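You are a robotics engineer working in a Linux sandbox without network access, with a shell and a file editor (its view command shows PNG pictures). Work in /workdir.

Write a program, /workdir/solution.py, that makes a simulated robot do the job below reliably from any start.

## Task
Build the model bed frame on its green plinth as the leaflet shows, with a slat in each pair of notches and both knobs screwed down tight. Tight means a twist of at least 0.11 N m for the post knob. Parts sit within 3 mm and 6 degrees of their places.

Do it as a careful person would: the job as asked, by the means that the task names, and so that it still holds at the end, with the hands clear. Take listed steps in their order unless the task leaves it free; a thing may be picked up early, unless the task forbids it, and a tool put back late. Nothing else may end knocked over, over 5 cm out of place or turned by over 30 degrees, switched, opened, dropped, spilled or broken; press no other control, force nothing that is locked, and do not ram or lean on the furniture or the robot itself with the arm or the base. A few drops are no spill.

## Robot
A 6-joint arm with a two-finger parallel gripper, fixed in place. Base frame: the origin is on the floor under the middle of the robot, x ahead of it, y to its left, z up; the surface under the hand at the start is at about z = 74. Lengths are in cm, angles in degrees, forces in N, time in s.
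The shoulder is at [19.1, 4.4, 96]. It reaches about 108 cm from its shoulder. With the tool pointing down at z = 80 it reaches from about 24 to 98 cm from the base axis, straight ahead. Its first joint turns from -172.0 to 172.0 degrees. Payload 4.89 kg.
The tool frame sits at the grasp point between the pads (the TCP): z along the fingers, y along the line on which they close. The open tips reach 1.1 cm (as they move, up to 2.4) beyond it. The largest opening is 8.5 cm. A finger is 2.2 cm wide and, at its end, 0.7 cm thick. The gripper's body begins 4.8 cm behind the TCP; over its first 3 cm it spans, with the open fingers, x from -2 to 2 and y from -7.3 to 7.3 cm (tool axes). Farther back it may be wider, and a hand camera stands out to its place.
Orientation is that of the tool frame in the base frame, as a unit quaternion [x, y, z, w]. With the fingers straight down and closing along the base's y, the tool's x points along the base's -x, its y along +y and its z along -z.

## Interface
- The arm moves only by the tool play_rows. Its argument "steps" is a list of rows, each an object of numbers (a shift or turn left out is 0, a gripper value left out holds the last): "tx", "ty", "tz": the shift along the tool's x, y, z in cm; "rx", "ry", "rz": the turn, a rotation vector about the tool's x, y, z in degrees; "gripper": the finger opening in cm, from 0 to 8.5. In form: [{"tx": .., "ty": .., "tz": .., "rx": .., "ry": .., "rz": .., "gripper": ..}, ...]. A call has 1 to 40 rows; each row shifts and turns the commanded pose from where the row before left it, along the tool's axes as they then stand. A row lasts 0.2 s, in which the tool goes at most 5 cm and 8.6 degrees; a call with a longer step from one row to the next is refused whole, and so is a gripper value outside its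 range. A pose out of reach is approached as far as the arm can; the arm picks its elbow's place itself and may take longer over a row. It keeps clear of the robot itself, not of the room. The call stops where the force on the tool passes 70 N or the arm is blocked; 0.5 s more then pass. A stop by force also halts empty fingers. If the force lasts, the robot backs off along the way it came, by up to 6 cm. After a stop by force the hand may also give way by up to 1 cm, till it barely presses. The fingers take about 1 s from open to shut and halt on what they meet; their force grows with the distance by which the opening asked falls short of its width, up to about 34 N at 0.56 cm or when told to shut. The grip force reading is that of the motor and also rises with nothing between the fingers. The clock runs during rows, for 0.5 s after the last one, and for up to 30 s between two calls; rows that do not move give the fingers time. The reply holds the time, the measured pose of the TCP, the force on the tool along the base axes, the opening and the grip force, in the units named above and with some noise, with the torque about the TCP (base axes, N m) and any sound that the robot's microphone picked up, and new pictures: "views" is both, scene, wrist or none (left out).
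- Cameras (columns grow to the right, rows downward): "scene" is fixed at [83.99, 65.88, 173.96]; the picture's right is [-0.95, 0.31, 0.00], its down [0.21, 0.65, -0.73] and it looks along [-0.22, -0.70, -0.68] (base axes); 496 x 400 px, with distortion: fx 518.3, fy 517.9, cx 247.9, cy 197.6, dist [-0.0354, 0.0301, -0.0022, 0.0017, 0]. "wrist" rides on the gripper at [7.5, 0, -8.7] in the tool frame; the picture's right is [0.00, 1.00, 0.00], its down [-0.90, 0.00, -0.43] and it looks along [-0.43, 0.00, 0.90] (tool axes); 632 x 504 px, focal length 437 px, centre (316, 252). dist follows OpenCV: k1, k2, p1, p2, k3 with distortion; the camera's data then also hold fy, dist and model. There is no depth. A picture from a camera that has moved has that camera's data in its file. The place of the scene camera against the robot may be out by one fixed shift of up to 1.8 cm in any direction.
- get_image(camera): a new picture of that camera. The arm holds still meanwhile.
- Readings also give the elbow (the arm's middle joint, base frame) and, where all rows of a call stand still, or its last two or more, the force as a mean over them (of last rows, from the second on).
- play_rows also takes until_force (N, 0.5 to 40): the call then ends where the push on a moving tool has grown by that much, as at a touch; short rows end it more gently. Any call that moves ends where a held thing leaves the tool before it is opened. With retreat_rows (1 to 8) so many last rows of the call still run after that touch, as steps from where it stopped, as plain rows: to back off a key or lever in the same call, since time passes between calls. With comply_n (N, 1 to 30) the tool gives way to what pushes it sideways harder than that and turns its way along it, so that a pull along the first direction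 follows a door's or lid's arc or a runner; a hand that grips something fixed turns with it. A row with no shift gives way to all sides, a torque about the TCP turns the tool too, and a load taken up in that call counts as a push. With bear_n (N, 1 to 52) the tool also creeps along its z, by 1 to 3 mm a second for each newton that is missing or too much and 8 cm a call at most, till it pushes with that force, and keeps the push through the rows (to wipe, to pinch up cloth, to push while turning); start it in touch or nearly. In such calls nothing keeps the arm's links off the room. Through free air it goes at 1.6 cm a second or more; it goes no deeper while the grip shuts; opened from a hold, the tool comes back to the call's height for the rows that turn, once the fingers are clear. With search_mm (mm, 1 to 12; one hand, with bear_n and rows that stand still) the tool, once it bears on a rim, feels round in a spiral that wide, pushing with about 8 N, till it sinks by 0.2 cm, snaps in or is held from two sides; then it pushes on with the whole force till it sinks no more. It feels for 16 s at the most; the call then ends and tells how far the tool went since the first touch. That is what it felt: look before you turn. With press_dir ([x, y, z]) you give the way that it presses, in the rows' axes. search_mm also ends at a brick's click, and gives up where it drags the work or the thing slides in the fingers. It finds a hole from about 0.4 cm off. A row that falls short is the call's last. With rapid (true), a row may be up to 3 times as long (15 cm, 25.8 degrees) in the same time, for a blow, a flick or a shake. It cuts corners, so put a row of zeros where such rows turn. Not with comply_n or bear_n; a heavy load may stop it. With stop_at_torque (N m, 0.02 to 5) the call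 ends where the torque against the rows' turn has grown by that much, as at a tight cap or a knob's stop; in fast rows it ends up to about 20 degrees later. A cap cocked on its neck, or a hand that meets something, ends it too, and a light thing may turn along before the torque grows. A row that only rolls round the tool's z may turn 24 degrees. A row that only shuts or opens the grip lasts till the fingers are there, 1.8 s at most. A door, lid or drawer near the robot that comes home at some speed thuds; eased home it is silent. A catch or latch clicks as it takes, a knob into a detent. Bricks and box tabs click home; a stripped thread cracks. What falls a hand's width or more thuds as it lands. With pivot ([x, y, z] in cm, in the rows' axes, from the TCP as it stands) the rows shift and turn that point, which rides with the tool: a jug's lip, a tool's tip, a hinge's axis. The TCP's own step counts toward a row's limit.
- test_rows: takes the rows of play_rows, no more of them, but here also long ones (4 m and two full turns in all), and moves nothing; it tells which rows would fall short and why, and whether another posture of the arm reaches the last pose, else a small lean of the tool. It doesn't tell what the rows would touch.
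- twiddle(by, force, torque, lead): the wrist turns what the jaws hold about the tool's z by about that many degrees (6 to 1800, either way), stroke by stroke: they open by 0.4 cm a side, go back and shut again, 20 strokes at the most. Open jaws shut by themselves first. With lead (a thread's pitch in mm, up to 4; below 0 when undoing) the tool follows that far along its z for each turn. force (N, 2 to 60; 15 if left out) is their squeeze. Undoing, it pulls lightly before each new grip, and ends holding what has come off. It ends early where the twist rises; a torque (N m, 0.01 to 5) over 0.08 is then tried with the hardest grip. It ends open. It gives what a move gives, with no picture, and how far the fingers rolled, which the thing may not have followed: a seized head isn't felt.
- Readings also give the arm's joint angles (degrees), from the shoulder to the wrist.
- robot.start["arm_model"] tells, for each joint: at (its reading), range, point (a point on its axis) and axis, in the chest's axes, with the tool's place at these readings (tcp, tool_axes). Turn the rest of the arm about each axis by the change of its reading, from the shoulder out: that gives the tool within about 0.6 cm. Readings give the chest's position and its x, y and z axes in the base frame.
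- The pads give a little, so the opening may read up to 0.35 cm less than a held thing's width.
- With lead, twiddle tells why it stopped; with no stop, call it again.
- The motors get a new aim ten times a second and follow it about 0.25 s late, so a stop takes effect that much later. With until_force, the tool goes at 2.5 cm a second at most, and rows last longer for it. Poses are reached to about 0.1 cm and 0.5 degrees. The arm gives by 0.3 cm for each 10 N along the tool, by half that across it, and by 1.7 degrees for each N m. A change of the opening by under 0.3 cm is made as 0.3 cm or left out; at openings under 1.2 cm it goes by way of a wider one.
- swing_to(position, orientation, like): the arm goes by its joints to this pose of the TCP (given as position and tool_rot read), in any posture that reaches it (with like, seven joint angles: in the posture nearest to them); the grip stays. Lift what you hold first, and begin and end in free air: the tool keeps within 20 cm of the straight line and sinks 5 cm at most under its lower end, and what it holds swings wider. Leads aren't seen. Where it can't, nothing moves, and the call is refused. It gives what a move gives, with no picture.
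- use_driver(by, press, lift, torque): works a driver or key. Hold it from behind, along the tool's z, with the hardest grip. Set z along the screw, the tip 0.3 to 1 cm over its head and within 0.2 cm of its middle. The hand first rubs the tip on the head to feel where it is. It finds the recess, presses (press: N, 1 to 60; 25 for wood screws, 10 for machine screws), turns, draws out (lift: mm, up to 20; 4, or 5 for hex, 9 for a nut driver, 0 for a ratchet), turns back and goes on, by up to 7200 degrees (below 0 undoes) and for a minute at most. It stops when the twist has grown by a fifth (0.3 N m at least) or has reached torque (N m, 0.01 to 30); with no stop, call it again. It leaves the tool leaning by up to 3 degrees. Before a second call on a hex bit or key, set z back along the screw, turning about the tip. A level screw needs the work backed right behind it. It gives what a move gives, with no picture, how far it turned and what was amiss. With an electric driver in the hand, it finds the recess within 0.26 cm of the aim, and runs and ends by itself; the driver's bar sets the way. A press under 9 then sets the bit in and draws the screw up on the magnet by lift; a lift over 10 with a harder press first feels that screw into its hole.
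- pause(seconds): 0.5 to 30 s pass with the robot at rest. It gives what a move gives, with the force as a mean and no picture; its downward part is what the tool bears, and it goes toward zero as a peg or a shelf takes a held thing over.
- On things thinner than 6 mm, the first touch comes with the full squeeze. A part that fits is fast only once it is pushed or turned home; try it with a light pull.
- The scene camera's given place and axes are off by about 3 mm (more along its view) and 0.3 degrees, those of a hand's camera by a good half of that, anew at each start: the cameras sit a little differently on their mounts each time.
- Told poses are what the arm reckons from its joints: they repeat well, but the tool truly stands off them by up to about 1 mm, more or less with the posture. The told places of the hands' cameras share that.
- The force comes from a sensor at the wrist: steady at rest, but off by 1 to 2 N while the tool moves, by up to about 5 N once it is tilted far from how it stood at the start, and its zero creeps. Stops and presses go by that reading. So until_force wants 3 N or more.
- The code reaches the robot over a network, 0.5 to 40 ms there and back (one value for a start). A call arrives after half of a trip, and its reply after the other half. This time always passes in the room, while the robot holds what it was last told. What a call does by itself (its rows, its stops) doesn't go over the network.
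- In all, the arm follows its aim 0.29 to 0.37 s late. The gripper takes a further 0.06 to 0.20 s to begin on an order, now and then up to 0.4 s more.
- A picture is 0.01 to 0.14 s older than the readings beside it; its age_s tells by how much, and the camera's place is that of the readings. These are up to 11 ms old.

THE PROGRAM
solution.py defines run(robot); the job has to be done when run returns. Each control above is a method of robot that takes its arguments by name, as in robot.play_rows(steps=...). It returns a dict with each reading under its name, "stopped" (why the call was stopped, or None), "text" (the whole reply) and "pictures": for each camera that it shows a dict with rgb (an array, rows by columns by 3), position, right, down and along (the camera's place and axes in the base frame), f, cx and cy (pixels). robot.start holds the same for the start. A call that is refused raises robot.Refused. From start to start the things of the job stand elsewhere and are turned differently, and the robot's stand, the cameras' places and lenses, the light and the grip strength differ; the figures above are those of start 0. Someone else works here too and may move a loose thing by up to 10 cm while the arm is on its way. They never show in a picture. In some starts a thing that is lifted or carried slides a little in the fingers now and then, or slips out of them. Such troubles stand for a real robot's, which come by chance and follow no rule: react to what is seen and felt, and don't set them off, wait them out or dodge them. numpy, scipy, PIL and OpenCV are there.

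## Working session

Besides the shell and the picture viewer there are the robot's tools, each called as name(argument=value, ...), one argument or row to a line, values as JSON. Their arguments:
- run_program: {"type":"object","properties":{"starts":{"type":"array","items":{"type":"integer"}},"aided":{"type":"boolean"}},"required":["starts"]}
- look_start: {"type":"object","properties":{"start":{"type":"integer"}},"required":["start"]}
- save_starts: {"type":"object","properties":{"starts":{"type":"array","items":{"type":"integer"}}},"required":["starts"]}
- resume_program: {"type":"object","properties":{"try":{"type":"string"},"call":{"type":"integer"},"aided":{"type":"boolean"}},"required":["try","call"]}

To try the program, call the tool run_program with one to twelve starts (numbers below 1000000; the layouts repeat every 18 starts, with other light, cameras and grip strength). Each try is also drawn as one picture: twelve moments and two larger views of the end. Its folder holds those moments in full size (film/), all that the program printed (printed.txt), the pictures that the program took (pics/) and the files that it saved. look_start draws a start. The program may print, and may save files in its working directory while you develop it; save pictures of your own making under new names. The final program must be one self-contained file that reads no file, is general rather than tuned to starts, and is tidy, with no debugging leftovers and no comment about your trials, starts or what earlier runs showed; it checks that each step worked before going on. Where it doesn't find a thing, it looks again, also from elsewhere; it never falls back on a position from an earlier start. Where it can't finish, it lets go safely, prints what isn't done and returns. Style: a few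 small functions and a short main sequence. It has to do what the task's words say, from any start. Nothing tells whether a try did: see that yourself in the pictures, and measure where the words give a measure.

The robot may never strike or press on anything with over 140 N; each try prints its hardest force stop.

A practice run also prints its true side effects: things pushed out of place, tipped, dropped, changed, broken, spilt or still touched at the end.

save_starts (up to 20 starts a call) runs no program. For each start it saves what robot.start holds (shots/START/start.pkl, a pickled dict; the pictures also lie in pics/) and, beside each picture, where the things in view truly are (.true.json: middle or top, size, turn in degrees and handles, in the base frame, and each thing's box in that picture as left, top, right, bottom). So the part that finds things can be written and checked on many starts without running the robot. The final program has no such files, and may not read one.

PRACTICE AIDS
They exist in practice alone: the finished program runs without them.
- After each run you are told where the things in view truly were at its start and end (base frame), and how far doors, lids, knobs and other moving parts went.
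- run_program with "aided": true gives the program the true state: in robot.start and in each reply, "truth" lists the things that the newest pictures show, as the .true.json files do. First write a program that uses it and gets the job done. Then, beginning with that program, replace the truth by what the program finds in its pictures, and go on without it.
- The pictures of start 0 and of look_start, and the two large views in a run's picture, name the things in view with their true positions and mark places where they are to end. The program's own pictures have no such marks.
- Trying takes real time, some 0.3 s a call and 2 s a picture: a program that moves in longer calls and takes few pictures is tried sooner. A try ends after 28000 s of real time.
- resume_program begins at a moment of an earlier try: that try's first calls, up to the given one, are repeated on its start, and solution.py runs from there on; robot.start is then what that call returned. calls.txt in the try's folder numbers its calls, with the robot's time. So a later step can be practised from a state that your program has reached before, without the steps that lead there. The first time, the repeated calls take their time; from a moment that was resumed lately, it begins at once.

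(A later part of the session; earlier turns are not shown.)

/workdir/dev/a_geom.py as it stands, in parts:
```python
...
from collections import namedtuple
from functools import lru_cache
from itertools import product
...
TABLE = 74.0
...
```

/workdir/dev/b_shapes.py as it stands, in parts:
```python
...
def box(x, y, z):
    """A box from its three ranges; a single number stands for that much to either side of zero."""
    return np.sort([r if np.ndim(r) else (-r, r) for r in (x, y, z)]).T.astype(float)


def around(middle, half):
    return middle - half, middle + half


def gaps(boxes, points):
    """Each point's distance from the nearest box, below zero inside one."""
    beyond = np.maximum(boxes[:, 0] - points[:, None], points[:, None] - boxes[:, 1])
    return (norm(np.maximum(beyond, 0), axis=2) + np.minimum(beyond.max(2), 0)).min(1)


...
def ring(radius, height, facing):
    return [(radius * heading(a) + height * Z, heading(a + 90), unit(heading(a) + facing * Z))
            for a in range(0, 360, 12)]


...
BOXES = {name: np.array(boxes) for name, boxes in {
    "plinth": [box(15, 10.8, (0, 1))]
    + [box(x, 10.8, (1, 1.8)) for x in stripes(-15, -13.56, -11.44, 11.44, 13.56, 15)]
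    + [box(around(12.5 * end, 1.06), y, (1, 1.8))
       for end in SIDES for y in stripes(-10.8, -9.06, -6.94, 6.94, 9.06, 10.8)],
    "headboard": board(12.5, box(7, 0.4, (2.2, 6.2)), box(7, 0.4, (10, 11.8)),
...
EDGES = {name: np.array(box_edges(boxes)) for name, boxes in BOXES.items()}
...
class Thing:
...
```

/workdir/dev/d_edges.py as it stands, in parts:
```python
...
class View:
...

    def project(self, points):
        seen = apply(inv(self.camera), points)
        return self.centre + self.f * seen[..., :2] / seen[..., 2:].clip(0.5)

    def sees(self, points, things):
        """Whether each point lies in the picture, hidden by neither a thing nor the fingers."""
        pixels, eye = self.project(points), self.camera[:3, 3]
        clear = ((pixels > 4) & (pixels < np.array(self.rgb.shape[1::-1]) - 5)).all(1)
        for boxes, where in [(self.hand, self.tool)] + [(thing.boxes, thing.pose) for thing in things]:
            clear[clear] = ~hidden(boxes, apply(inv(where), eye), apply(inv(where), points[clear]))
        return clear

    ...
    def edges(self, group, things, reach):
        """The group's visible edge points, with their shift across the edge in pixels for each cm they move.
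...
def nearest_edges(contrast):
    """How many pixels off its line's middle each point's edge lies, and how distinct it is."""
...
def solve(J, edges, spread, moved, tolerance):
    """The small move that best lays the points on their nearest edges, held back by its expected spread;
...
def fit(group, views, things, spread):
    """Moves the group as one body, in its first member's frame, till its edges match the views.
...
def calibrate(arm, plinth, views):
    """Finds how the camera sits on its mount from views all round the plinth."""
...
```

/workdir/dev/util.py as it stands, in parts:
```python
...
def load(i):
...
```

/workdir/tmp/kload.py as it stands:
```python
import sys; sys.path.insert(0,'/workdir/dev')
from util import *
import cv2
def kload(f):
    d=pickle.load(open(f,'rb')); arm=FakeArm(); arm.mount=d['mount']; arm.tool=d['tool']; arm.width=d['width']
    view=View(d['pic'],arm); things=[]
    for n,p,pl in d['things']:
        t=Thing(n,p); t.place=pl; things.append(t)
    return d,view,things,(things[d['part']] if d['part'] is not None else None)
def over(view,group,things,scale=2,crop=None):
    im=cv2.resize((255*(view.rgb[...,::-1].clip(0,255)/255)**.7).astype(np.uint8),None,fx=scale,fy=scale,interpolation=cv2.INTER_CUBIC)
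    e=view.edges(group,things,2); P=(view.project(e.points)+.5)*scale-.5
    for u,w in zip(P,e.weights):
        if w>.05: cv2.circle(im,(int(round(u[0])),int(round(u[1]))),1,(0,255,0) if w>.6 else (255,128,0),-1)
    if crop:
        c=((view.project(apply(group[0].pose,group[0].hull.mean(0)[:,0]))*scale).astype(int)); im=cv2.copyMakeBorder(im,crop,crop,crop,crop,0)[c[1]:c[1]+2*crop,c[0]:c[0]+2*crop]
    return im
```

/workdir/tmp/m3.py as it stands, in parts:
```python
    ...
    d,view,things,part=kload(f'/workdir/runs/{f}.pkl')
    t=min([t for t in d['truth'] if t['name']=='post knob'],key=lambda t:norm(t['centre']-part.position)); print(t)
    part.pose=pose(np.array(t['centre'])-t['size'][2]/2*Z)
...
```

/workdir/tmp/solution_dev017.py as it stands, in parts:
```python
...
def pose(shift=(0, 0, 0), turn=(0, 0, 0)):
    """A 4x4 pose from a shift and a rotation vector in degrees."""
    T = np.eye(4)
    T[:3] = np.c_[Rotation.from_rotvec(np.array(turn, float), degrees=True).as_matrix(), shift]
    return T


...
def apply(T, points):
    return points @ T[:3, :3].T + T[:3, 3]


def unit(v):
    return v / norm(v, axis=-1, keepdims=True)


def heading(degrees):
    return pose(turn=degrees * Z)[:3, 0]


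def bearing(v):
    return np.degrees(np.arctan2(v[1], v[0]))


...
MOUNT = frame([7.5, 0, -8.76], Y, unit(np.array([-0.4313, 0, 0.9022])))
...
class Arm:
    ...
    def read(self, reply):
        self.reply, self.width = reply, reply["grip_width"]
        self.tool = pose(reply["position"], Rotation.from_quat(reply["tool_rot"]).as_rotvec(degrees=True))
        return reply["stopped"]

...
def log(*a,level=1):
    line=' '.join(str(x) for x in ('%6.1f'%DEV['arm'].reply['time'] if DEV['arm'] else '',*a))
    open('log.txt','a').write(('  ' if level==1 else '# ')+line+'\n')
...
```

View /workdir/tmp/m.png

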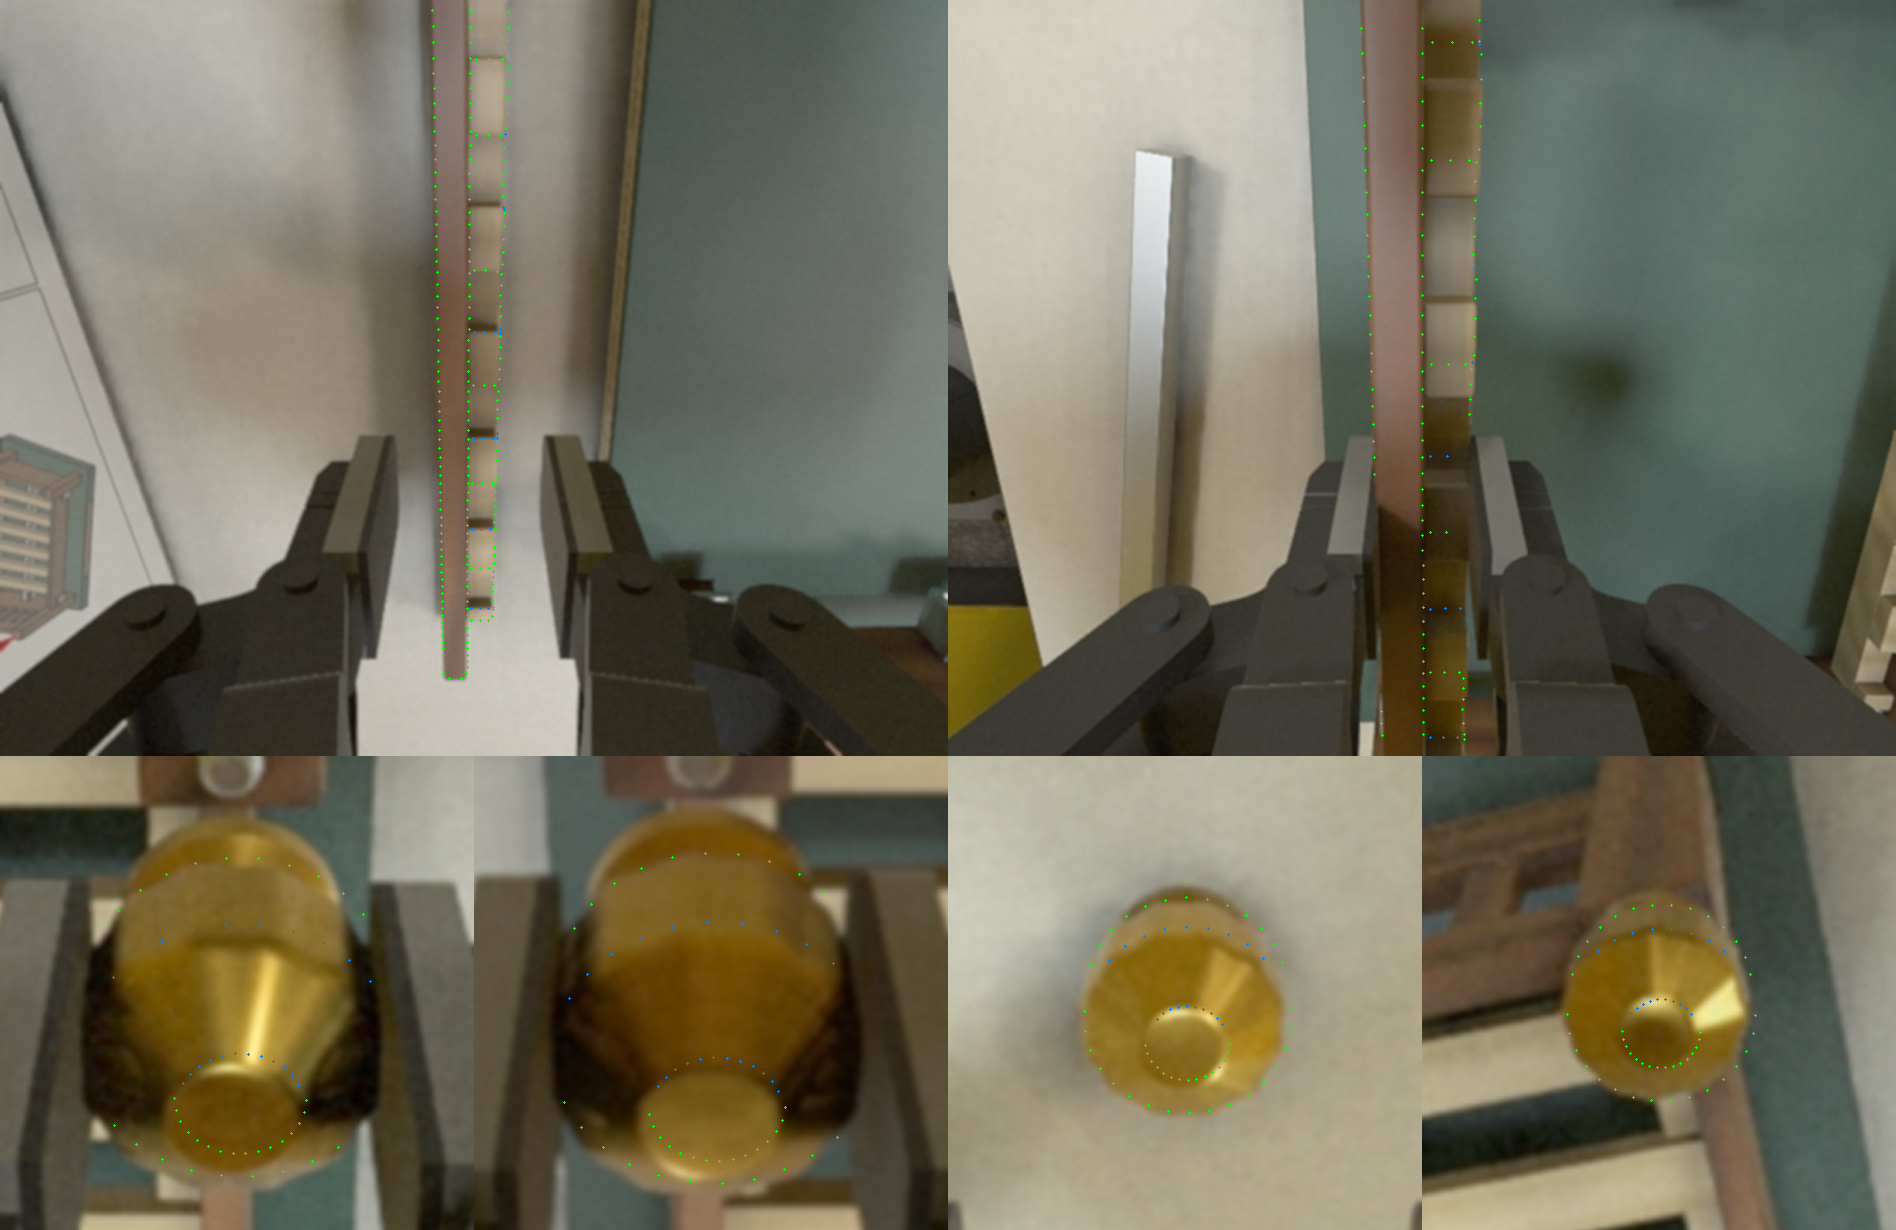

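```bash
cd /workdir; sed -i 's/^EDGES\["knob"\].*/EDGES["knob"] = np.array(ring(1, 0.3, 1) + ring(1.25, 1.25, -1) + ring(1.25, 2.25, 1) + ring(0.48, 2.9, 1))/' dev/b_shapes.py; cd tmp; cat > b3.py <<'E'
from b1 import *
from scipy.optimize import minimize
D=[]
for tag in('held','part','placed'):
    for f in sorted(glob.glob(f'/workdir/runs/017*/k*_{tag}.pkl')):
        d,view,things,part=kload(f)
        if part.name!='knob': continue
        t=min([t for t in d['truth'] if t['name']=='post knob'],key=lambda t:norm(t['centre']-part.position))
        part.pose=pose(np.array(t['centre'])-t['size'][2]/2*Z+0.0*Z); D.append((tag,view,things,part,part.pose))
rings=np.array([[1,.3],[1.25,1.25],[1.25,2.25],[.48,2.9]]); F=(1,-1,1,1)
for it in range(5):
    L.EDGES['knob']=np.array(sum([ring(r,h,f) for (r,h),f in zip(rings,F)],[]))
    A=[[] for _ in F]; Q={}
    for tag,view,things,part,p0 in D:
        part.pose=p0; q=L.fit([part],[view],things,np.array((.1,.1,0,0,0,0))); Q.setdefault(tag,[]).append([q,*(part.position-p0[:3,3])[:2]@np.c_[view.tool[:2,0],view.tool[:2,1]]])
        e=view.edges([part],things,5); o,t=nearest_edges(e.contrast); loc=e.points-part.position; rad=unit(loc*(1,1,0))
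        k=norm(np.c_[norm(loc[:,:2],axis=1),loc[:,2]][:,None]-rings,axis=2).argmin(1)
        for i in range(len(o)): A[k[i]].append([e.slopes[i]@rad[i],e.slopes[i][2],o[i],t[i]*e.weights[i]])
    for k,a in enumerate(A):
        a=np.array(a); s=np.zeros(2)
        for _ in range(6):
            w=a[:,3]/(1+(a[:,:2]@s-a[:,2])**2); s=np.linalg.solve(a[:,:2].T@(a[:,:2]*w[:,None])+np.diag([100,20000 if k==3 else 3000]),a[:,:2].T@(w*a[:,2]))
        rings[k]+=s
    print(rings.round(2).tolist(),{k:(np.mean(v,0).round(2),np.std(v,0).round(2)) for k,v in Q.items()})
E
OMP_NUM_THREADS=1 python b3.py
```

```text
[[1.04, 0.3], [1.25, 1.2], [1.21, 2.31], [0.51, 2.92]] {'held': (array([ 0.59, -0.03,  0.  ]), array([0.07, 0.02, 0.03])), 'part': (array([ 0.8 , -0.04,  0.01]), array([0.11, 0.03, 0.03])), 'placed': (array([ 0.86, -0.02,  0.  ]), array([0.08, 0.04, 0.03]))}
[[1.05, 0.29], [1.24, 1.15], [1.2, 2.34], [0.51, 2.92]] {'held': (array([ 0.72, -0.04,  0.01]), array([0.16, 0.05, 0.04])), 'part': (array([ 0.93, -0.05,  0.01]), array([0.04, 0.04, 0.04])), 'placed': (array([ 0.9 , -0.01, -0.01]), array([0.04, 0.04, 0.03]))}
[[1.07, 0.3], [1.24, 1.12], [1.2, 2.35], [0.51, 2.93]] {'held': (array([ 0.8 , -0.05,  0.01]), array([0.18, 0.05, 0.03])), 'part': (array([ 0.93, -0.05,  0.01]), array([0.03, 0.04, 0.04])), 'placed': (array([ 0.91, -0.  , -0.01]), array([0.04, 0.04, 0.03]))}
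[[1.07, 0.31], [1.23, 1.1], [1.2, 2.36], [0.51, 2.93]] {'held': (array([ 0.79, -0.05,  0.01]), array([0.17, 0.05, 0.03])), 'part': (array([ 0.93, -0.05,  0.01]), array([0.03, 0.04, 0.04])), 'placed': (array([ 0.92, -0.  , -0.01]), array([0.04, 0.04, 0.03]))}
[[1.09, 0.32], [1.23, 1.09], [1.2, 2.36], [0.51, 2.93]] {'held': (array([ 0.79, -0.05,  0.01]), array([0.17, 0.05, 0.03])), 'part': (array([ 0.93, -0.05,  0.01]), array([0.03, 0.04, 0.04])), 'placed': (array([ 0.91, -0.  , -0.01]), array([0.05, 0.04, 0.03]))}
```

```bash
cd /workdir; sed -i 's/^EDGES\["knob"\].*/EDGES["knob"] = np.array(ring(1.06, 0.3, 1) + ring(1.24, 1.14, -1) + ring(1.2, 2.35, 1) + ring(0.5, 2.92, 1))/' dev/b_shapes.py; cd tmp; cat > l1.py <<'E'
from kload import *
ims=[]
for i in (0,3,5,8,12,17):
    arm,views,tr=load(i); pl=[t for t in tr if t.name=='plinth'][0]; print(calibrate(arm,pl,views[5:]),(inv(MOUNT)@arm.mount)[:3,3])
    lf=[t for t in tr if t.name=='leaflet'][0]
    xs,zs=np.meshgrid(np.arange(-23,23,.1),np.arange(28,-1,-.1)); P=apply(lf.pose,np.dstack([xs,-9.9+.577*zs,zs]).reshape(-1,3))
    best=max(views,key=lambda v:v.sees(P[::97],[]).sum())
    ims.append(cv2.remap(best.rgb,best.project(P).reshape(*xs.shape,2).astype(np.float32),None,cv2.INTER_LINEAR)[...,::-1])
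    print(lf.position-pl.position,bearing(lf.pose[:3,1]))
cv2.imwrite('m.png',np.vstack([np.hstack(ims[:3]),np.hstack(ims[3:])]))
E
python l1.py
```

```text
0.9990375890400786 [-0.054 -0.078  0.03 ]
[ 17.885 -24.157  -0.   ] -38.999999999999986
0.9976654339455744 [ 0.072 -0.118  0.304]
[ 22.455 -23.981  -0.   ] -40.0
1.0 [ 0.053 -0.087  0.349]
[ 27.608 -24.089  -0.   ] -47.0
0.9977488301477012 [-0.222 -0.003 -0.027]
[ 21.701 -23.344   0.   ] -55.000000000000014
0.9995081346088038 [-0.16  -0.035 -0.184]
[ 23.816 -23.894   0.   ] -51.00000000000001
0.9959307372060111 [ 0.091  0.02  -0.193]
[ 22.806 -29.064   0.   ] -40.0[ WARN:0@2.176] global loadsave.cpp:1063 imwrite_ Unsupported depth image for selected encoder is fallbacked to CV_8U.
```

View /workdir/tmp/m.png

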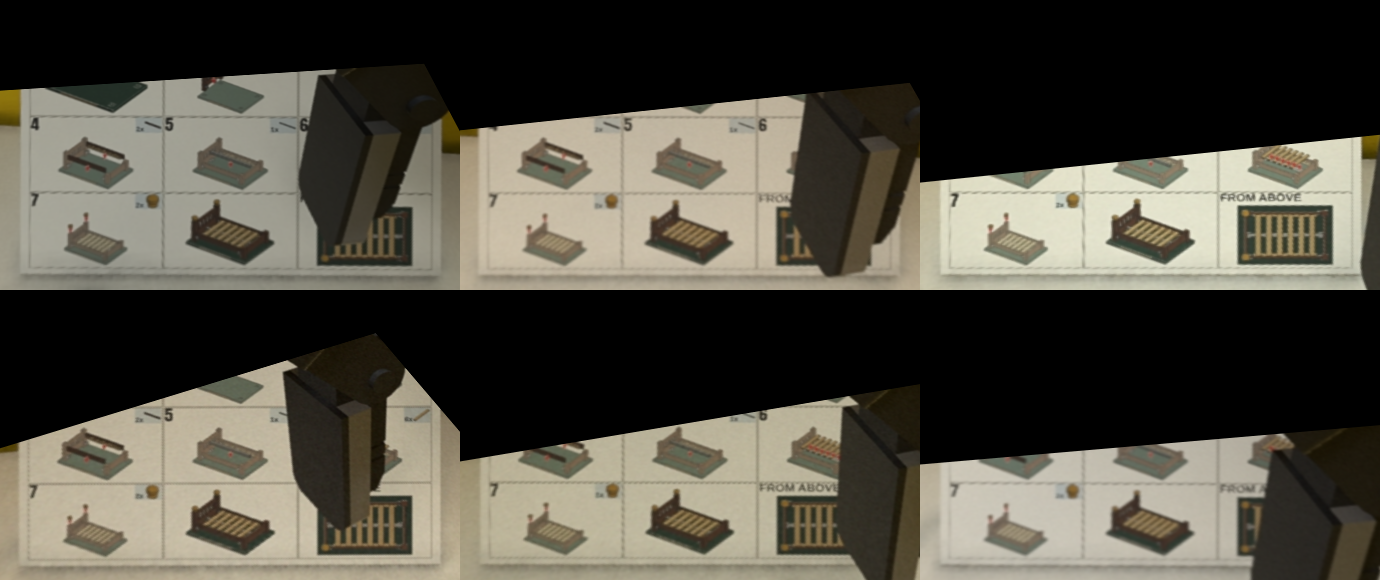

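```bash
cd /workdir; cat > dev/e_find.py <<'E'
# ------------------------------------------------------------------ finding things by their colours

# Red over green, green over blue and brightness as logarithms against the table's, and how much they vary.
SHADES = {
    "table": ((0, 0, -0.1), (0.035, 0.05, 0.3)), "green": ((-0.29, 0.02, -0.75), (0.07, 0.07, 0.3)),
    "walnut": ((0.31, 0.27, -1.1), (0.08, 0.13, 0.5)), "pine": ((0.12, 0.25, -0.25), (0.04, 0.08, 0.3)),
    "steel": ((-0.05, -0.1, 0), (0.035, 0.05, 0.3)), "brass": ((0.27, 1.1, -0.6), (0.1, 0.45, 0.4)),
    "dark": ((0.05, 0.1, -1.7), (0.1, 0.25, 0.4)), "blue": ((-0.22, -0.28, -0.3), (0.07, 0.08, 0.4)),
}
COLOURS = {"plinth": "green", "leaflet": "green walnut pine dark", "headboard": "walnut", "footboard": "walnut",
           "rail": "walnut pine", "beam": "steel", "slat": "pine", "knob": "brass"}
DRAWINGS = np.array([box(around(13.5 * column, 3.3), around(0.577 * z - 9.9, 1), around(z, 1.8))
                     for column, z in product((-1, 0, 1), (4.3, 11.7, 19.3))])
CELL, CORNER, CELLS, MARGIN = 0.5, np.array([-10, -120, TABLE + 0.5]), 300, 56


def shades_of(view):
    """How likely each pixel is to show each shade. The table's tint is taken from the pixel's surroundings."""
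    red, green, blue = np.log(view.rgb + 4).transpose(2, 0, 1)
    tint = np.dstack([red - green, green - blue, green])
    pale = (norm(tint[..., :2] - (0.04, 0.13), axis=2) < 0.2) & (green > np.percentile(green, 90) - 0.6)
    tint -= np.median(tint[pale], 0) if pale.any() else 0
    plain = np.float32(norm(tint / (0.09, 0.16, 0.8), axis=2) < 1)[..., None]
    tint -= cv2.blur(tint * plain, (71, 71)) / (cv2.blur(plain, (71, 71))[..., None] + 0.05)
    odds = {name: (1 + (((tint - usual) / spread) ** 2).sum(2) / 6) ** -4 for name, (usual, spread) in SHADES.items()}
    total = sum(odds.values())
    return {name: np.float32(odd / total) for name, odd in odds.items()}


def uncovered(view, things):
    """The pixels that show neither the hand nor one of the things."""
    free = np.ones(view.rgb.shape[:2], np.float32)
    for boxes, where in [(view.hand, view.tool)] + [(thing.boxes, thing.pose) for thing in things]:
        for low, high in boxes:
            corners = apply(where, np.array(list(product(*zip(low - 0.15, high + 0.15)))))
            cv2.fillConvexPoly(free, cv2.convexHull(np.int32(view.project(corners))), 0)
    return free


def evidence(views, colours, known, levels):
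    """For each cell of a grid over the table, 1 cm a level: how much the views show the colours there."""
    total = np.zeros((len(levels), CELLS, CELLS, 2), np.float32)
    for view in views:
        free = uncovered(view, known)
        picture = np.dstack([sum(view.shades[name] for name in colours.split()) * free, free])
        lens = np.c_[view.f * X, view.f * Y, [*view.centre, 1]] @ inv(view.camera)[:3]
        for layer, level in zip(total, levels):
            grid = np.vstack([np.c_[CELL * X, CELL * Y, CORNER + level * Z], Z])
            layer += cv2.warpPerspective(picture, lens @ grid, (CELLS, CELLS), flags=cv2.WARP_INVERSE_MAP)
    return total[..., 0] / (total[..., 1] + 0.2)


@lru_cache
def template(name):
    """Points within a thing, which count for it if they show its colours, and points round it, which count against."""
    boxes, dice = DRAWINGS if name == "leaflet" else BOXES[name], np.random.default_rng(0)
    points = dice.uniform(boxes[:, 0].min(0) - 1.3 * (X + Y), boxes[:, 1].max(0) + 1.3 * (X + Y), (20000, 3))
    points[:, 2] = np.floor(points[:, 2]) + 0.5
    gap = gaps(boxes, points)
    inner, outer = points[gap < -0.05][:120], points[(gap > 0.6) & (gap < 1.3)][:120]
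    return np.vstack([inner, outer]), np.r_[np.full(len(inner), 1 / len(inner)), np.full(len(outer), -1 / len(outer))]


def candidates(name, views, known, height):
    """The few upright poses at that height over the table where the colours fit the thing best, with their scores."""
    points, weights = template(name)
    levels, level_of = np.unique(points[:, 2] - 0.5 + height, return_inverse=True)
    volume = np.pad(evidence(views, COLOURS[name], known, levels), [(0, 0)] + 2 * [(MARGIN, MARGIN)])
    yaws = np.arange(0, {"knob": 1, "plinth": 180, "beam": 180, "slat": 180}.get(name, 360), 4)
    scores = np.zeros((len(yaws), CELLS, CELLS), np.float32)
    for score, yaw in zip(scores, yaws):
        cells = np.rint(apply(pose(turn=yaw * Z), points) / CELL).astype(int) + MARGIN
        for (i, j, _), level, weight in zip(cells, level_of, np.float32(weights)):
            score += weight * volume[level, j:j + CELLS, i:i + CELLS]
    for _ in range(4):
        k, j, i = np.unravel_index(scores.argmax(), scores.shape)
        yield scores[k, j, i], pose(CORNER + (CELL * i, CELL * j, height - 0.5), yaws[k] * Z)
        scores[np.cos(np.radians(yaws - yaws[k])) > 0.9, max(j - 4, 0):j + 5, max(i - 4, 0):i + 5] = 0
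E
python - <<'E'
s=open('/workdir/dev/a_geom.py').read()
s=s.replace('from functools import lru_cache','from functools import cached_property, lru_cache')
open('/workdir/dev/a_geom.py','w').write(s)
s=open('/workdir/dev/d_edges.py').read()
s=s.replace('''    def project(self''','''    @cached_property
    def shades(self):
        return shades_of(self)

    def project(self''')
open('/workdir/dev/d_edges.py','w').write(s)
E
cd tmp; cat > d2.py <<'E'
from kload import *
def perr(t,tr):
    u=min((u for u in tr if u.name==t.name),key=lambda u:norm(u.position-t.position)); m=180 if t.name in('slat','beam','plinth') else 360
    return norm((u.position-t.position)[:2]),0 if t.name=='knob' else abs((bearing(u.pose[:3,0])-bearing(t.pose[:3,0])+m/2)%m-m/2)
if __name__=='__main__':
  for i in map(int,sys.argv[1:]):
    arm,views,tr=load(i); pl=[t for t in tr if t.name=='plinth'][0]; calibrate(arm,pl,views[5:])
    known=[]; t0=time.time(); print('start',i)
    for name in ['plinth','leaflet','headboard','footboard','rail','rail','beam']+['slat']*7+['knob']*3:
        C=[]
        for s,p in candidates(name,views,known,0):
            t=Thing(name,p); q=1 if name=='leaflet' else fit([t],views,known+[t],np.array((1,1,0,0,0,4))); C.append((s+q,s,q,t))
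        C.sort(key=lambda c:-c[0]); print('  %-9s'%name,' | '.join('%.2f %.2f e %.1f %.0f'%(s,q,*perr(t,tr)) for _,s,q,t in C[:3]))
        known.append(C[0][3])
    print(time.time()-t0)
E
OMP_NUM_THREADS=1 python d2.py 0 > o1.txt & OMP_NUM_THREADS=1 python d2.py 3 > o2.txt; wait; cat o1.txt o2.txt
```

```text
start 0
  plinth    0.86 0.98 e 0.0 0 | 0.67 0.57 e 3.6 0 | 0.59 0.48 e 7.3 0
  leaflet   0.27 1.00 e 67.3 95 | 0.26 1.00 e 1.8 1 | 0.26 1.00 e 63.6 95
  headboard 0.30 0.60 e 60.9 7 | 0.36 0.43 e 60.9 173 | 0.24 0.31 e 12.1 16
  footboard 0.22 0.40 e 43.6 12 | 0.20 0.39 e 48.5 22 | 0.22 0.36 e 48.4 158
  rail      0.58 0.64 e 54.6 103 | 0.58 0.41 e 61.4 5 | 0.57 0.40 e 67.1 5
  rail      0.52 0.55 e 42.7 92 | 0.58 0.41 e 61.4 5 | 0.57 0.40 e 67.1 5
  beam      0.50 0.97 e 0.0 0 | 0.38 0.82 e 3.0 0 | 0.43 0.76 e 4.2 0
  slat      0.79 0.99 e 0.0 0 | 0.81 0.97 e 0.0 0 | 0.79 0.91 e 0.0 0
  slat      0.81 0.97 e 0.0 0 | 0.79 0.91 e 0.0 0 | 0.67 0.80 e 2.7 0
  slat      0.79 0.91 e 0.0 0 | 0.55 0.70 e 46.1 82 | 0.63 0.51 e 3.8 0
  slat      0.51 0.80 e 43.8 82 | 0.55 0.70 e 46.1 82 | 0.46 0.75 e 41.5 89
  slat      0.40 0.82 e 0.1 1 | 0.46 0.75 e 41.5 89 | 0.40 0.73 e 38.7 88
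  slat      0.46 0.75 e 41.5 89 | 0.40 0.73 e 38.7 88 | 0.37 0.69 e 42.8 16
  slat      0.38 0.48 e 33.0 25 | 0.33 0.36 e 30.0 19 | 0.35 0.15 e 36.0 25
  knob      0.79 0.82 e 0.1 0 | 0.71 0.87 e 0.0 0 | 0.50 0.12 e 76.4 0
  knob      0.71 0.87 e 0.0 0 | 0.48 0.31 e 51.0 0 | 0.50 0.12 e 76.4 0
  knob      0.48 0.31 e 51.0 0 | 0.50 0.12 e 76.4 0 | 0.56 0.00 e 132.7 0
29.33552622795105
start 3
  plinth    0.88 0.96 e 0.0 0 | 0.65 0.55 e 3.6 0 | 0.58 0.56 e 3.6 0
  leaflet   0.23 1.00 e 70.4 174 | 0.22 1.00 e 76.9 58 | 0.22 1.00 e 65.9 170
  headboard 0.34 0.90 e 0.2 0 | 0.43 0.80 e 0.2 180 | 0.35 0.60 e 60.0 35
  footboard 0.40 0.82 e 0.1 0 | 0.40 0.66 e 0.1 180 | 0.23 0.44 e 1.9 180
  rail      0.62 0.95 e 0.2 0 | 0.54 0.97 e 0.2 0 | 0.55 0.39 e 55.6 69
  rail      0.54 0.97 e 0.2 0 | 0.50 0.50 e 64.5 22 | 0.55 0.39 e 55.6 69
  beam      0.46 0.90 e 0.1 0 | 0.41 0.76 e 3.1 0 | 0.36 0.75 e 3.8 0
  slat      0.83 0.98 e 0.1 0 | 0.80 0.99 e 0.1 0 | 0.81 0.97 e 0.2 0
  slat      0.80 0.99 e 0.1 0 | 0.81 0.97 e 0.2 0 | 0.75 0.99 e 0.1 0
  slat      0.81 0.97 e 0.2 0 | 0.75 0.99 e 0.1 0 | 0.77 0.91 e 0.1 0
  slat      0.75 0.99 e 0.1 0 | 0.77 0.91 e 0.1 0 | 0.64 0.86 e 0.1 1
  slat      0.77 0.91 e 0.1 0 | 0.64 0.86 e 0.1 1 | 0.64 0.69 e 3.4 0
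  slat      0.64 0.86 e 0.1 1 | 0.51 0.62 e 3.3 1 | 0.62 0.49 e 4.0 1
  slat      0.32 0.69 e 23.8 77 | 0.28 0.59 e 19.8 77 | 0.33 0.50 e 27.3 72
  knob      0.68 0.87 e 0.2 0 | 0.76 0.74 e 0.2 0 | 0.56 0.18 e 79.5 0
  knob      0.76 0.74 e 0.2 0 | 0.56 0.18 e 79.5 0 | 0.44 0.29 e 84.3 0
  knob      0.56 0.18 e 79.5 0 | 0.44 0.29 e 84.3 0 | 0.44 0.00 e 89.0 0
31.14041566848755
```

```bash
cd /workdir; python - <<'E'
s=open('/workdir/dev/e_find.py').read()
s=s.replace('''@lru_cache
def template''','''def table_edges(views, known):
    """The rectangle round the table top, as rows (nx, ny, 0, d) for which n . p + d is the way beyond an edge."""
    pale = cv2.morphologyEx(np.uint8(evidence(views, "table", known, [-0.5])[0] > 0.6), cv2.MORPH_OPEN, np.ones((5, 5)))
    top = max(cv2.findContours(pale, cv2.RETR_EXTERNAL, cv2.CHAIN_APPROX_SIMPLE)[0], key=cv2.contourArea)
    corners = CORNER + CELL * cv2.approxPolyDP(cv2.convexHull(top), 2, True)[:, 0] @ [X, Y]
    longest = max(corners - np.roll(corners, 1, axis=0), key=norm)
    normals = np.array([heading(bearing(longest) + turn) for turn in (0, 90, 180, 270)])
    return np.c_[normals, -(corners @ normals.T).max(0)]


def beyond(edges, points):
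    return points @ edges[:, :3].T + edges[:, 3]


@lru_cache
def template''')
s=s.replace('def candidates(name, views, known, height):','def candidates(name, views, known, table, height):')
s=s.replace('''    volume = np.pad(evidence(views, COLOURS[name], known, levels), [(0, 0)] + 2 * [(MARGIN, MARGIN)])
''','''    on_table = (beyond(table, CORNER + CELL * np.indices((CELLS, CELLS)).T @ [X, Y]) < -1).all(2)
    volume = np.pad(evidence(views, COLOURS[name], known, levels) * on_table, [(0, 0)] + 2 * [(MARGIN, MARGIN)])
''')
open('/workdir/dev/e_find.py','w').write(s)
E
cd tmp; cat > d2.py <<'E'
from kload import *
def perr(t,tr):
    u=min((u for u in tr if u.name==t.name),key=lambda u:norm(u.position-t.position)); m=180 if t.name in('slat','beam','plinth') else 360
    return norm((u.position-t.position)[:2]),0 if t.name=='knob' else abs((bearing(u.pose[:3,0])-bearing(t.pose[:3,0])+m/2)%m-m/2)
def show(tb): return ' '.join('%.1f:%.1f'%(bearing(e),-e[3]) for e in sorted(tb,key=bearing))
if __name__=='__main__':
  for i in map(int,sys.argv[1:]):
    arm,views,tr=load(i); pl=[t for t in tr if t.name=='plinth'][0]; calibrate(arm,pl,views[5:])
    known=[]; t0=time.time(); table=table_edges(views,known); out=[]
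    print('start',i,show(table))
    for name in ['plinth','leaflet','headboard','footboard','rail','rail','beam']+['slat']*7+['knob']*3:
        C=[]
        for s,p in candidates(name,views,known,table,0):
            t=Thing(name,p); q=1 if name=='leaflet' else fit([t],views,known+[t],np.array((1,1,0,0,0,4))); C.append((s+q,s,q,t))
        C.sort(key=lambda c:-c[0]); _,s,q,t=C[0]; e=perr(t,tr)
        out.append('%s %.2f %.2f'%(name[:2],s,q)+(' !%.1f,%.0f'%e if e[0]>.35 or e[1]>1.5 else ''))
        known.append(t)
        if name=='leaflet': table=table_edges(views,known); print('   ',show(table))
    print('   ',' | '.join(out))
E
OMP_NUM_THREADS=1 python d2.py 0 1 2 3 4 5 6 7 8 > o1.txt & OMP_NUM_THREADS=1 python d2.py 9 10 11 12 13 14 15 16 17 > o2.txt; wait; cat o1.txt o2.txt
```

```text
start 0 -134.8:42.1 -44.8:133.7 45.2:77.6 135.2:-41.2
    -134.8:42.1 -44.8:133.7 45.2:66.8 135.2:-41.2
    pl 0.86 0.98 | le 0.29 1.00 !68.1,95 | he 0.30 0.60 !60.9,7 | fo 0.22 0.40 !43.6,12 | ra 0.58 0.64 !54.6,103 | ra 0.53 0.55 !42.7,92 | be 0.50 0.97 | sl 0.79 0.99 | sl 0.81 0.97 | sl 0.79 0.91 | sl 0.51 0.80 !43.8,82 | sl 0.46 0.75 !41.5,89 | sl 0.41 0.67 !1.7,1 | sl 0.38 0.48 !33.0,25 | kn 0.79 0.82 | kn 0.71 0.87 | kn 0.41 0.35 !58.0,0
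start 1 -134.8:37.1 -44.8:134.0 45.2:83.0 135.2:-41.3
    -135.3:36.5 -45.3:133.9 44.7:49.1 134.7:-41.5
    pl 0.85 0.96 | le 0.25 1.00 !35.2,85 | he 0.33 0.55 !54.1,80 | fo 0.09 0.40 !32.8,6 | ra 0.55 0.52 !61.5,6 | ra 0.57 0.47 !60.3,0 | be 0.48 0.94 | sl 0.82 0.95 | sl 0.80 0.94 | sl 0.72 0.98 | sl 0.37 0.58 !4.2,0 | sl 0.35 0.61 !29.3,6 | sl 0.35 0.29 !5.0,17 | sl 0.26 0.39 !4.7,1 | kn 0.81 0.76 | kn 0.57 0.75 | kn 0.53 0.52 !55.7,0
start 2 -134.8:42.1 -44.8:130.1 45.2:77.9 135.2:-56.1
    -134.8:42.2 -44.8:130.2 45.2:59.0 135.2:-56.1
    pl 0.84 0.97 | le 0.23 1.00 !60.3,82 | he 0.28 0.87 | fo 0.41 0.79 | ra 0.52 0.94 | ra 0.58 0.41 !59.9,31 | be 0.50 0.92 | sl 0.80 0.99 | sl 0.77 0.99 | sl 0.73 0.99 | sl 0.77 0.95 | sl 0.81 0.86 | sl 0.49 0.75 !46.4,3 | sl 0.26 0.63 !30.3,35 | kn 0.67 0.89 | kn 0.27 0.55 !44.3,0 | kn 0.23 0.48 !61.8,0
start 3 -134.8:36.9 -44.8:133.7 45.2:82.9 135.2:-46.2
    -134.8:37.1 -44.8:133.7 45.2:82.9 135.2:-46.3
    pl 0.88 0.96 | le 0.21 1.00 !41.1,174 | he 0.34 0.90 | fo 0.19 0.53 !1.5,169 | ra 0.62 0.95 | ra 0.54 0.97 | be 0.46 0.90 | sl 0.81 0.97 | sl 0.60 0.95 | sl 0.65 0.83 | sl 0.33 0.73 !24.7,77 | sl 0.24 0.49 !19.7,73 | sl 0.22 0.66 !20.3,65 | sl 0.31 0.47 !20.0,68 | kn 0.68 0.87 | kn 0.76 0.74 | kn 0.37 0.58 !40.2,0
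start 4 -134.5:37.8 -44.5:128.2 45.5:82.3 135.5:-41.8
    -156.9:17.0 -66.9:117.7 23.1:109.7 113.1:-54.5
    pl 0.88 0.98 | le 0.29 1.00 !46.1,152 | he 0.10 0.37 !45.7,147 | fo 0.08 0.60 !32.0,31 | ra 0.57 0.53 !60.0,5 | ra 0.54 0.48 !46.5,82 | be 0.10 0.55 !64.8,87 | sl 0.78 0.93 | sl 0.37 1.00 | sl 0.25 0.37 !18.4,83 | sl 0.21 0.56 !33.1,51 | sl 0.20 0.67 !18.9,76 | sl 0.20 0.27 !30.1,42 | sl 0.14 0.67 !72.0,8 | kn 0.51 0.35 !89.8,0 | kn 0.59 0.29 !89.7,0 | kn 0.48 0.28 !53.5,0
start 5 -135.0:47.0 -45.0:134.0 45.0:73.2 135.0:-56.2
    -135.0:47.0 -45.0:134.0 45.0:54.8 135.0:-56.2
    pl 0.86 0.97 | le 0.32 1.00 !61.0,87 | he 0.37 0.65 !69.6,6 | fo 0.19 0.44 !61.4,111 | ra 0.59 0.52 !65.5,3 | ra 0.49 0.97 | be 0.37 0.95 | sl 0.81 0.99 | sl 0.80 0.98 | sl 0.78 1.00 | sl 0.74 0.95 | sl 0.62 0.99 | sl 0.29 0.97 !32.4,83 | sl 0.26 0.92 !54.8,7 | kn 0.80 0.92 | kn 0.75 0.88 | kn 0.29 0.79 !49.1,0
start 6 -135.0:42.1 -45.0:131.5 45.0:78.1 135.0:-46.3
    -135.0:42.1 -45.0:131.5 45.0:64.0 135.0:-46.3
    pl 0.87 0.91 | le 0.31 1.00 !56.8,85 | he 0.31 0.52 !64.3,160 | fo 0.20 0.42 !41.0,25 | ra 0.56 0.78 | ra 0.56 0.47 !60.2,2 | be 0.49 0.82 | sl 0.74 0.89 | sl 0.74 0.85 !0.5,1 | sl 0.78 0.79 | sl 0.73 0.82 !0.5,0 | sl 0.73 0.81 !0.5,1 | sl 0.47 0.80 !50.5,7 | sl 0.27 0.59 !42.4,7 | kn 0.78 0.71 !0.4,0 | kn 0.77 0.69 !0.4,0 | kn 0.43 0.27 !92.1,0
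start 7 -134.8:37.1 -44.8:134.0 45.2:82.8 135.2:-51.2
    -134.7:-5.1 -44.7:127.4 45.3:82.6 135.3:-51.3
    pl 0.86 0.99 | le 0.28 1.00 !40.5,113 | he 0.37 0.90 | fo 0.20 0.39 !40.2,177 | ra 0.44 0.75 !0.1,180 | ra 0.53 0.34 !26.8,95 | be 0.31 0.96 | sl 0.30 0.85 !39.9,70 | sl 0.42 0.72 !30.7,85 | sl 0.30 0.57 !43.9,43 | sl 0.24 0.61 !34.4,64 | sl 0.13 0.52 !34.7,1 | sl 0.14 0.42 !47.9,50 | sl 0.12 0.72 !26.5,85 | kn 0.78 0.87 | kn 0.76 0.85 | kn 0.27 0.76 !50.1,0
start 8 -134.8:32.2 -44.8:126.0 45.2:88.2 135.2:-41.3
    -152.9:15.0 -62.9:116.6 27.1:40.8 117.1:-30.8
    pl 0.87 0.99 | le 0.23 1.00 !1.4,3 | he 0.36 0.61 !47.4,158 | fo 0.02 0.42 !24.6,92 | ra 0.55 0.58 !56.0,171 | ra 0.58 0.53 !71.6,22 | be 0.20 0.96 | sl 0.76 1.00 | sl 0.78 0.96 | sl 0.75 0.99 | sl 0.17 0.55 !18.8,26 | sl 0.15 0.27 !9.4,26 | sl 0.14 0.20 !18.4,42 | sl 0.16 0.14 !20.4,46 | kn 0.64 0.44 !43.7,0 | kn 0.53 0.42 !63.2,0 | kn 0.58 0.46 !63.8,0
start 9 -134.8:32.2 -44.8:133.0 45.2:87.9 135.2:-46.2
    -135.3:31.2 -45.3:132.8 44.7:72.4 134.7:-46.3
    pl 0.85 0.99 | le 0.23 1.00 !49.4,74 | he 0.35 0.63 !58.4,180 | fo 0.23 0.53 !63.6,9 | ra 0.57 0.46 !71.8,177 | ra 0.52 0.47 !29.2,99 | be 0.25 0.85 !3.2,0 | sl 0.75 0.79 | sl 0.66 0.87 | sl 0.74 0.78 | sl 0.76 0.74 | sl 0.26 0.67 !10.1,5 | sl 0.21 0.66 !29.5,2 | sl 0.21 0.72 !23.9,85 | kn 0.34 0.78 !54.6,0 | kn 0.36 0.27 !102.7,0 | kn 0.34 0.29 !100.9,0
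start 10 -135.0:-9.5 -45.0:124.8 45.0:93.0 135.0:-41.0
    -91.9:29.2 -1.9:131.4 88.1:32.9 178.1:-37.7
    pl 0.87 0.99 | le 0.25 1.00 !1.9,2 | he 0.30 0.94 | fo 0.17 0.43 !44.4,167 | ra 0.35 0.98 | ra 0.37 0.67 !0.6,177 | be 0.50 1.00 | sl 0.52 0.99 | sl 0.14 0.22 !5.4,37 | sl 0.09 0.27 !3.8,37 | sl 0.09 0.18 !13.3,51 | sl 0.07 0.47 !67.8,52 | sl 0.08 0.18 !4.6,5 | sl 0.06 0.20 !43.2,27 | kn 0.77 0.93 | kn 0.25 0.94 | kn 0.05 0.59 !47.0,0
start 11 -134.8:42.4 -44.8:133.7 45.2:77.6 135.2:-41.2
    -134.8:42.5 -44.8:133.7 45.2:65.4 135.2:-41.2
    pl 0.90 0.99 | le 0.28 1.00 !64.2,95 | he 0.32 0.89 | fo 0.34 0.90 | ra 0.54 0.98 | ra 0.59 0.42 !59.7,13 | be 0.40 0.90 | sl 0.84 0.97 | sl 0.80 0.99 | sl 0.75 1.00 | sl 0.81 0.92 | sl 0.59 0.68 !51.0,46 | sl 0.37 0.51 !7.1,1 | sl 0.33 0.49 !31.9,41 | kn 0.78 0.76 | kn 0.43 0.42 !56.0,0 | kn 0.44 0.45 !59.3,0
start 12 -134.8:42.1 -44.8:132.6 45.2:78.0 135.2:-51.1
    -135.0:41.7 -45.0:132.6 45.0:58.3 135.0:-51.3
    pl 0.86 0.93 | le 0.25 1.00 !65.2,83 | he 0.37 0.85 | fo 0.40 0.78 | ra 0.52 0.81 | ra 0.50 0.84 | be 0.50 0.91 | sl 0.83 0.99 | sl 0.81 0.98 | sl 0.80 0.97 | sl 0.77 1.00 | sl 0.77 0.97 | sl 0.79 0.86 | sl 0.24 0.52 !5.9,5 | kn 0.74 0.77 | kn 0.42 0.55 !105.4,0 | kn 0.52 0.36 !69.1,0
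start 13 -134.8:32.0 -44.8:131.6 45.2:87.9 135.2:-46.2
    -135.0:-6.0 -45.0:131.5 45.0:88.0 135.0:-46.0
    pl 0.87 0.97 | le 0.23 1.00 !44.1,111 | he 0.28 0.85 | fo 0.18 0.35 !47.9,173 | ra 0.50 0.93 | ra 0.32 0.72 !1.0,180 | be 0.19 0.88 | sl 0.44 0.79 !0.4,3 | sl 0.24 0.55 !17.9,90 | sl 0.29 0.52 !18.1,89 | sl 0.31 0.38 !16.9,89 | sl 0.19 0.51 !23.3,43 | sl 0.21 0.39 !13.2,62 | sl 0.19 0.38 !16.0,41 | kn 0.66 0.89 | kn 0.73 0.73 | kn 0.27 0.63 !27.6,0
start 14 -134.8:41.7 -44.8:134.4 45.2:78.0 135.2:-51.1
    -134.8:41.8 -44.8:134.4 45.2:62.2 135.2:-51.1
    pl 0.88 0.95 | le 0.26 1.00 !63.2,98 | he 0.35 0.68 !65.5,179 | fo 0.19 0.43 !55.3,179 | ra 0.56 0.46 !69.7,38 | ra 0.54 0.98 | be 0.42 0.89 | sl 0.78 1.00 | sl 0.78 0.99 | sl 0.78 0.97 | sl 0.82 0.92 | sl 0.77 0.97 | sl 0.38 0.73 !59.5,5 | sl 0.27 0.67 !6.4,11 | kn 0.80 0.85 | kn 0.76 0.84 | kn 0.40 0.47 !97.5,0
start 15 -134.8:37.1 -44.8:131.6 45.2:82.9 135.2:-51.2
    -134.8:37.1 -44.8:122.2 45.2:82.9 135.2:-51.2
    pl 0.84 0.93 | le 0.23 1.00 !16.3,178 | he 0.31 0.85 | fo 0.28 0.67 !0.6,5 | ra 0.52 0.94 | ra 0.54 0.58 !63.3,158 | be 0.46 0.88 | sl 0.78 0.99 | sl 0.77 1.00 | sl 0.75 0.95 | sl 0.79 0.91 | sl 0.68 0.98 | sl 0.50 0.85 !56.1,73 | sl 0.21 0.56 !11.5,26 | kn 0.72 0.92 | kn 0.76 0.79 | kn 0.46 0.53 !61.8,0
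start 16 -134.8:32.2 -44.8:132.6 45.2:87.8 135.2:-51.2
    -134.8:32.2 -44.8:123.2 45.2:87.8 135.2:-51.2
    pl 0.88 0.96 | le 0.22 1.00 !18.7,64 | he 0.32 0.53 !61.5,160 | fo 0.33 0.61 !61.5,160 | ra 0.53 0.46 !70.1,20 | ra 0.50 0.57 !57.9,10 | be 0.48 0.88 | sl 0.78 1.00 | sl 0.78 0.99 | sl 0.65 0.98 | sl 0.58 0.68 !36.1,83 | sl 0.54 0.70 !41.9,86 | sl 0.20 0.77 !12.4,7 | sl 0.24 0.61 !43.4,85 | kn 0.77 0.86 | kn 0.72 0.80 | kn 0.24 0.72 !52.1,0
start 17 -134.8:37.2 -44.8:133.0 45.2:82.9 135.2:-56.1
    -135.0:36.8 -45.0:127.6 45.0:8.8 135.0:-55.9
    pl 0.87 0.96 | le 0.26 1.00 !20.7,6 | he 0.34 0.63 !45.9,1 | fo 0.02 0.48 !32.1,114 | ra 0.56 0.42 !51.2,110 | ra 0.49 0.51 !39.5,108 | be 0.18 0.90 | sl 0.78 1.00 | sl 0.82 0.95 | sl 0.73 0.98 | sl 0.24 0.67 !24.6,13 | sl 0.18 0.61 !28.1,13 | sl 0.21 0.54 !12.6,6 | sl 0.11 0.14 !14.2,50 | kn 0.10 0.45 !49.7,0 | kn 0.25 0.09 !92.2,0 | kn 0.05 0.43 !46.7,0
```

```bash
cd /workdir/tmp; cat > d3.py <<'E'
from d2 import *
ims=[]
for i in (0,17):
    arm,views,tr=load(i); pl=[t for t in tr if t.name=='plinth'][0]; calibrate(arm,pl,views[5:])
    table=table_edges(views,[]); row=[]
    for col,lv in (('table',-.5),('green walnut pine dark',4),('walnut',2)):
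        e=evidence(views,col,[pl],[lv])[0]; im=cv2.cvtColor(cv2.resize((e*255).astype(np.uint8),None,fx=2,fy=2),8)
        for t in tr: cv2.circle(im,tuple(int(x) for x in (t.position-CORNER)[:2]*4),3,(0,255,0),-1)
        for s,p in candidates('leaflet' if lv==4 else 'rail',views,[pl],table,0):
            cv2.arrowedLine(im,*[tuple(int(x) for x in (apply(p,q)-CORNER)[:2]*4) for q in (-10*X,10*X)],(0,0,255),2)
        row.append(im[::-1])
    ims.append(np.hstack(row))
cv2.imwrite('m.png',np.vstack(ims))
E
python d3.py
```

```text
(no output)
```

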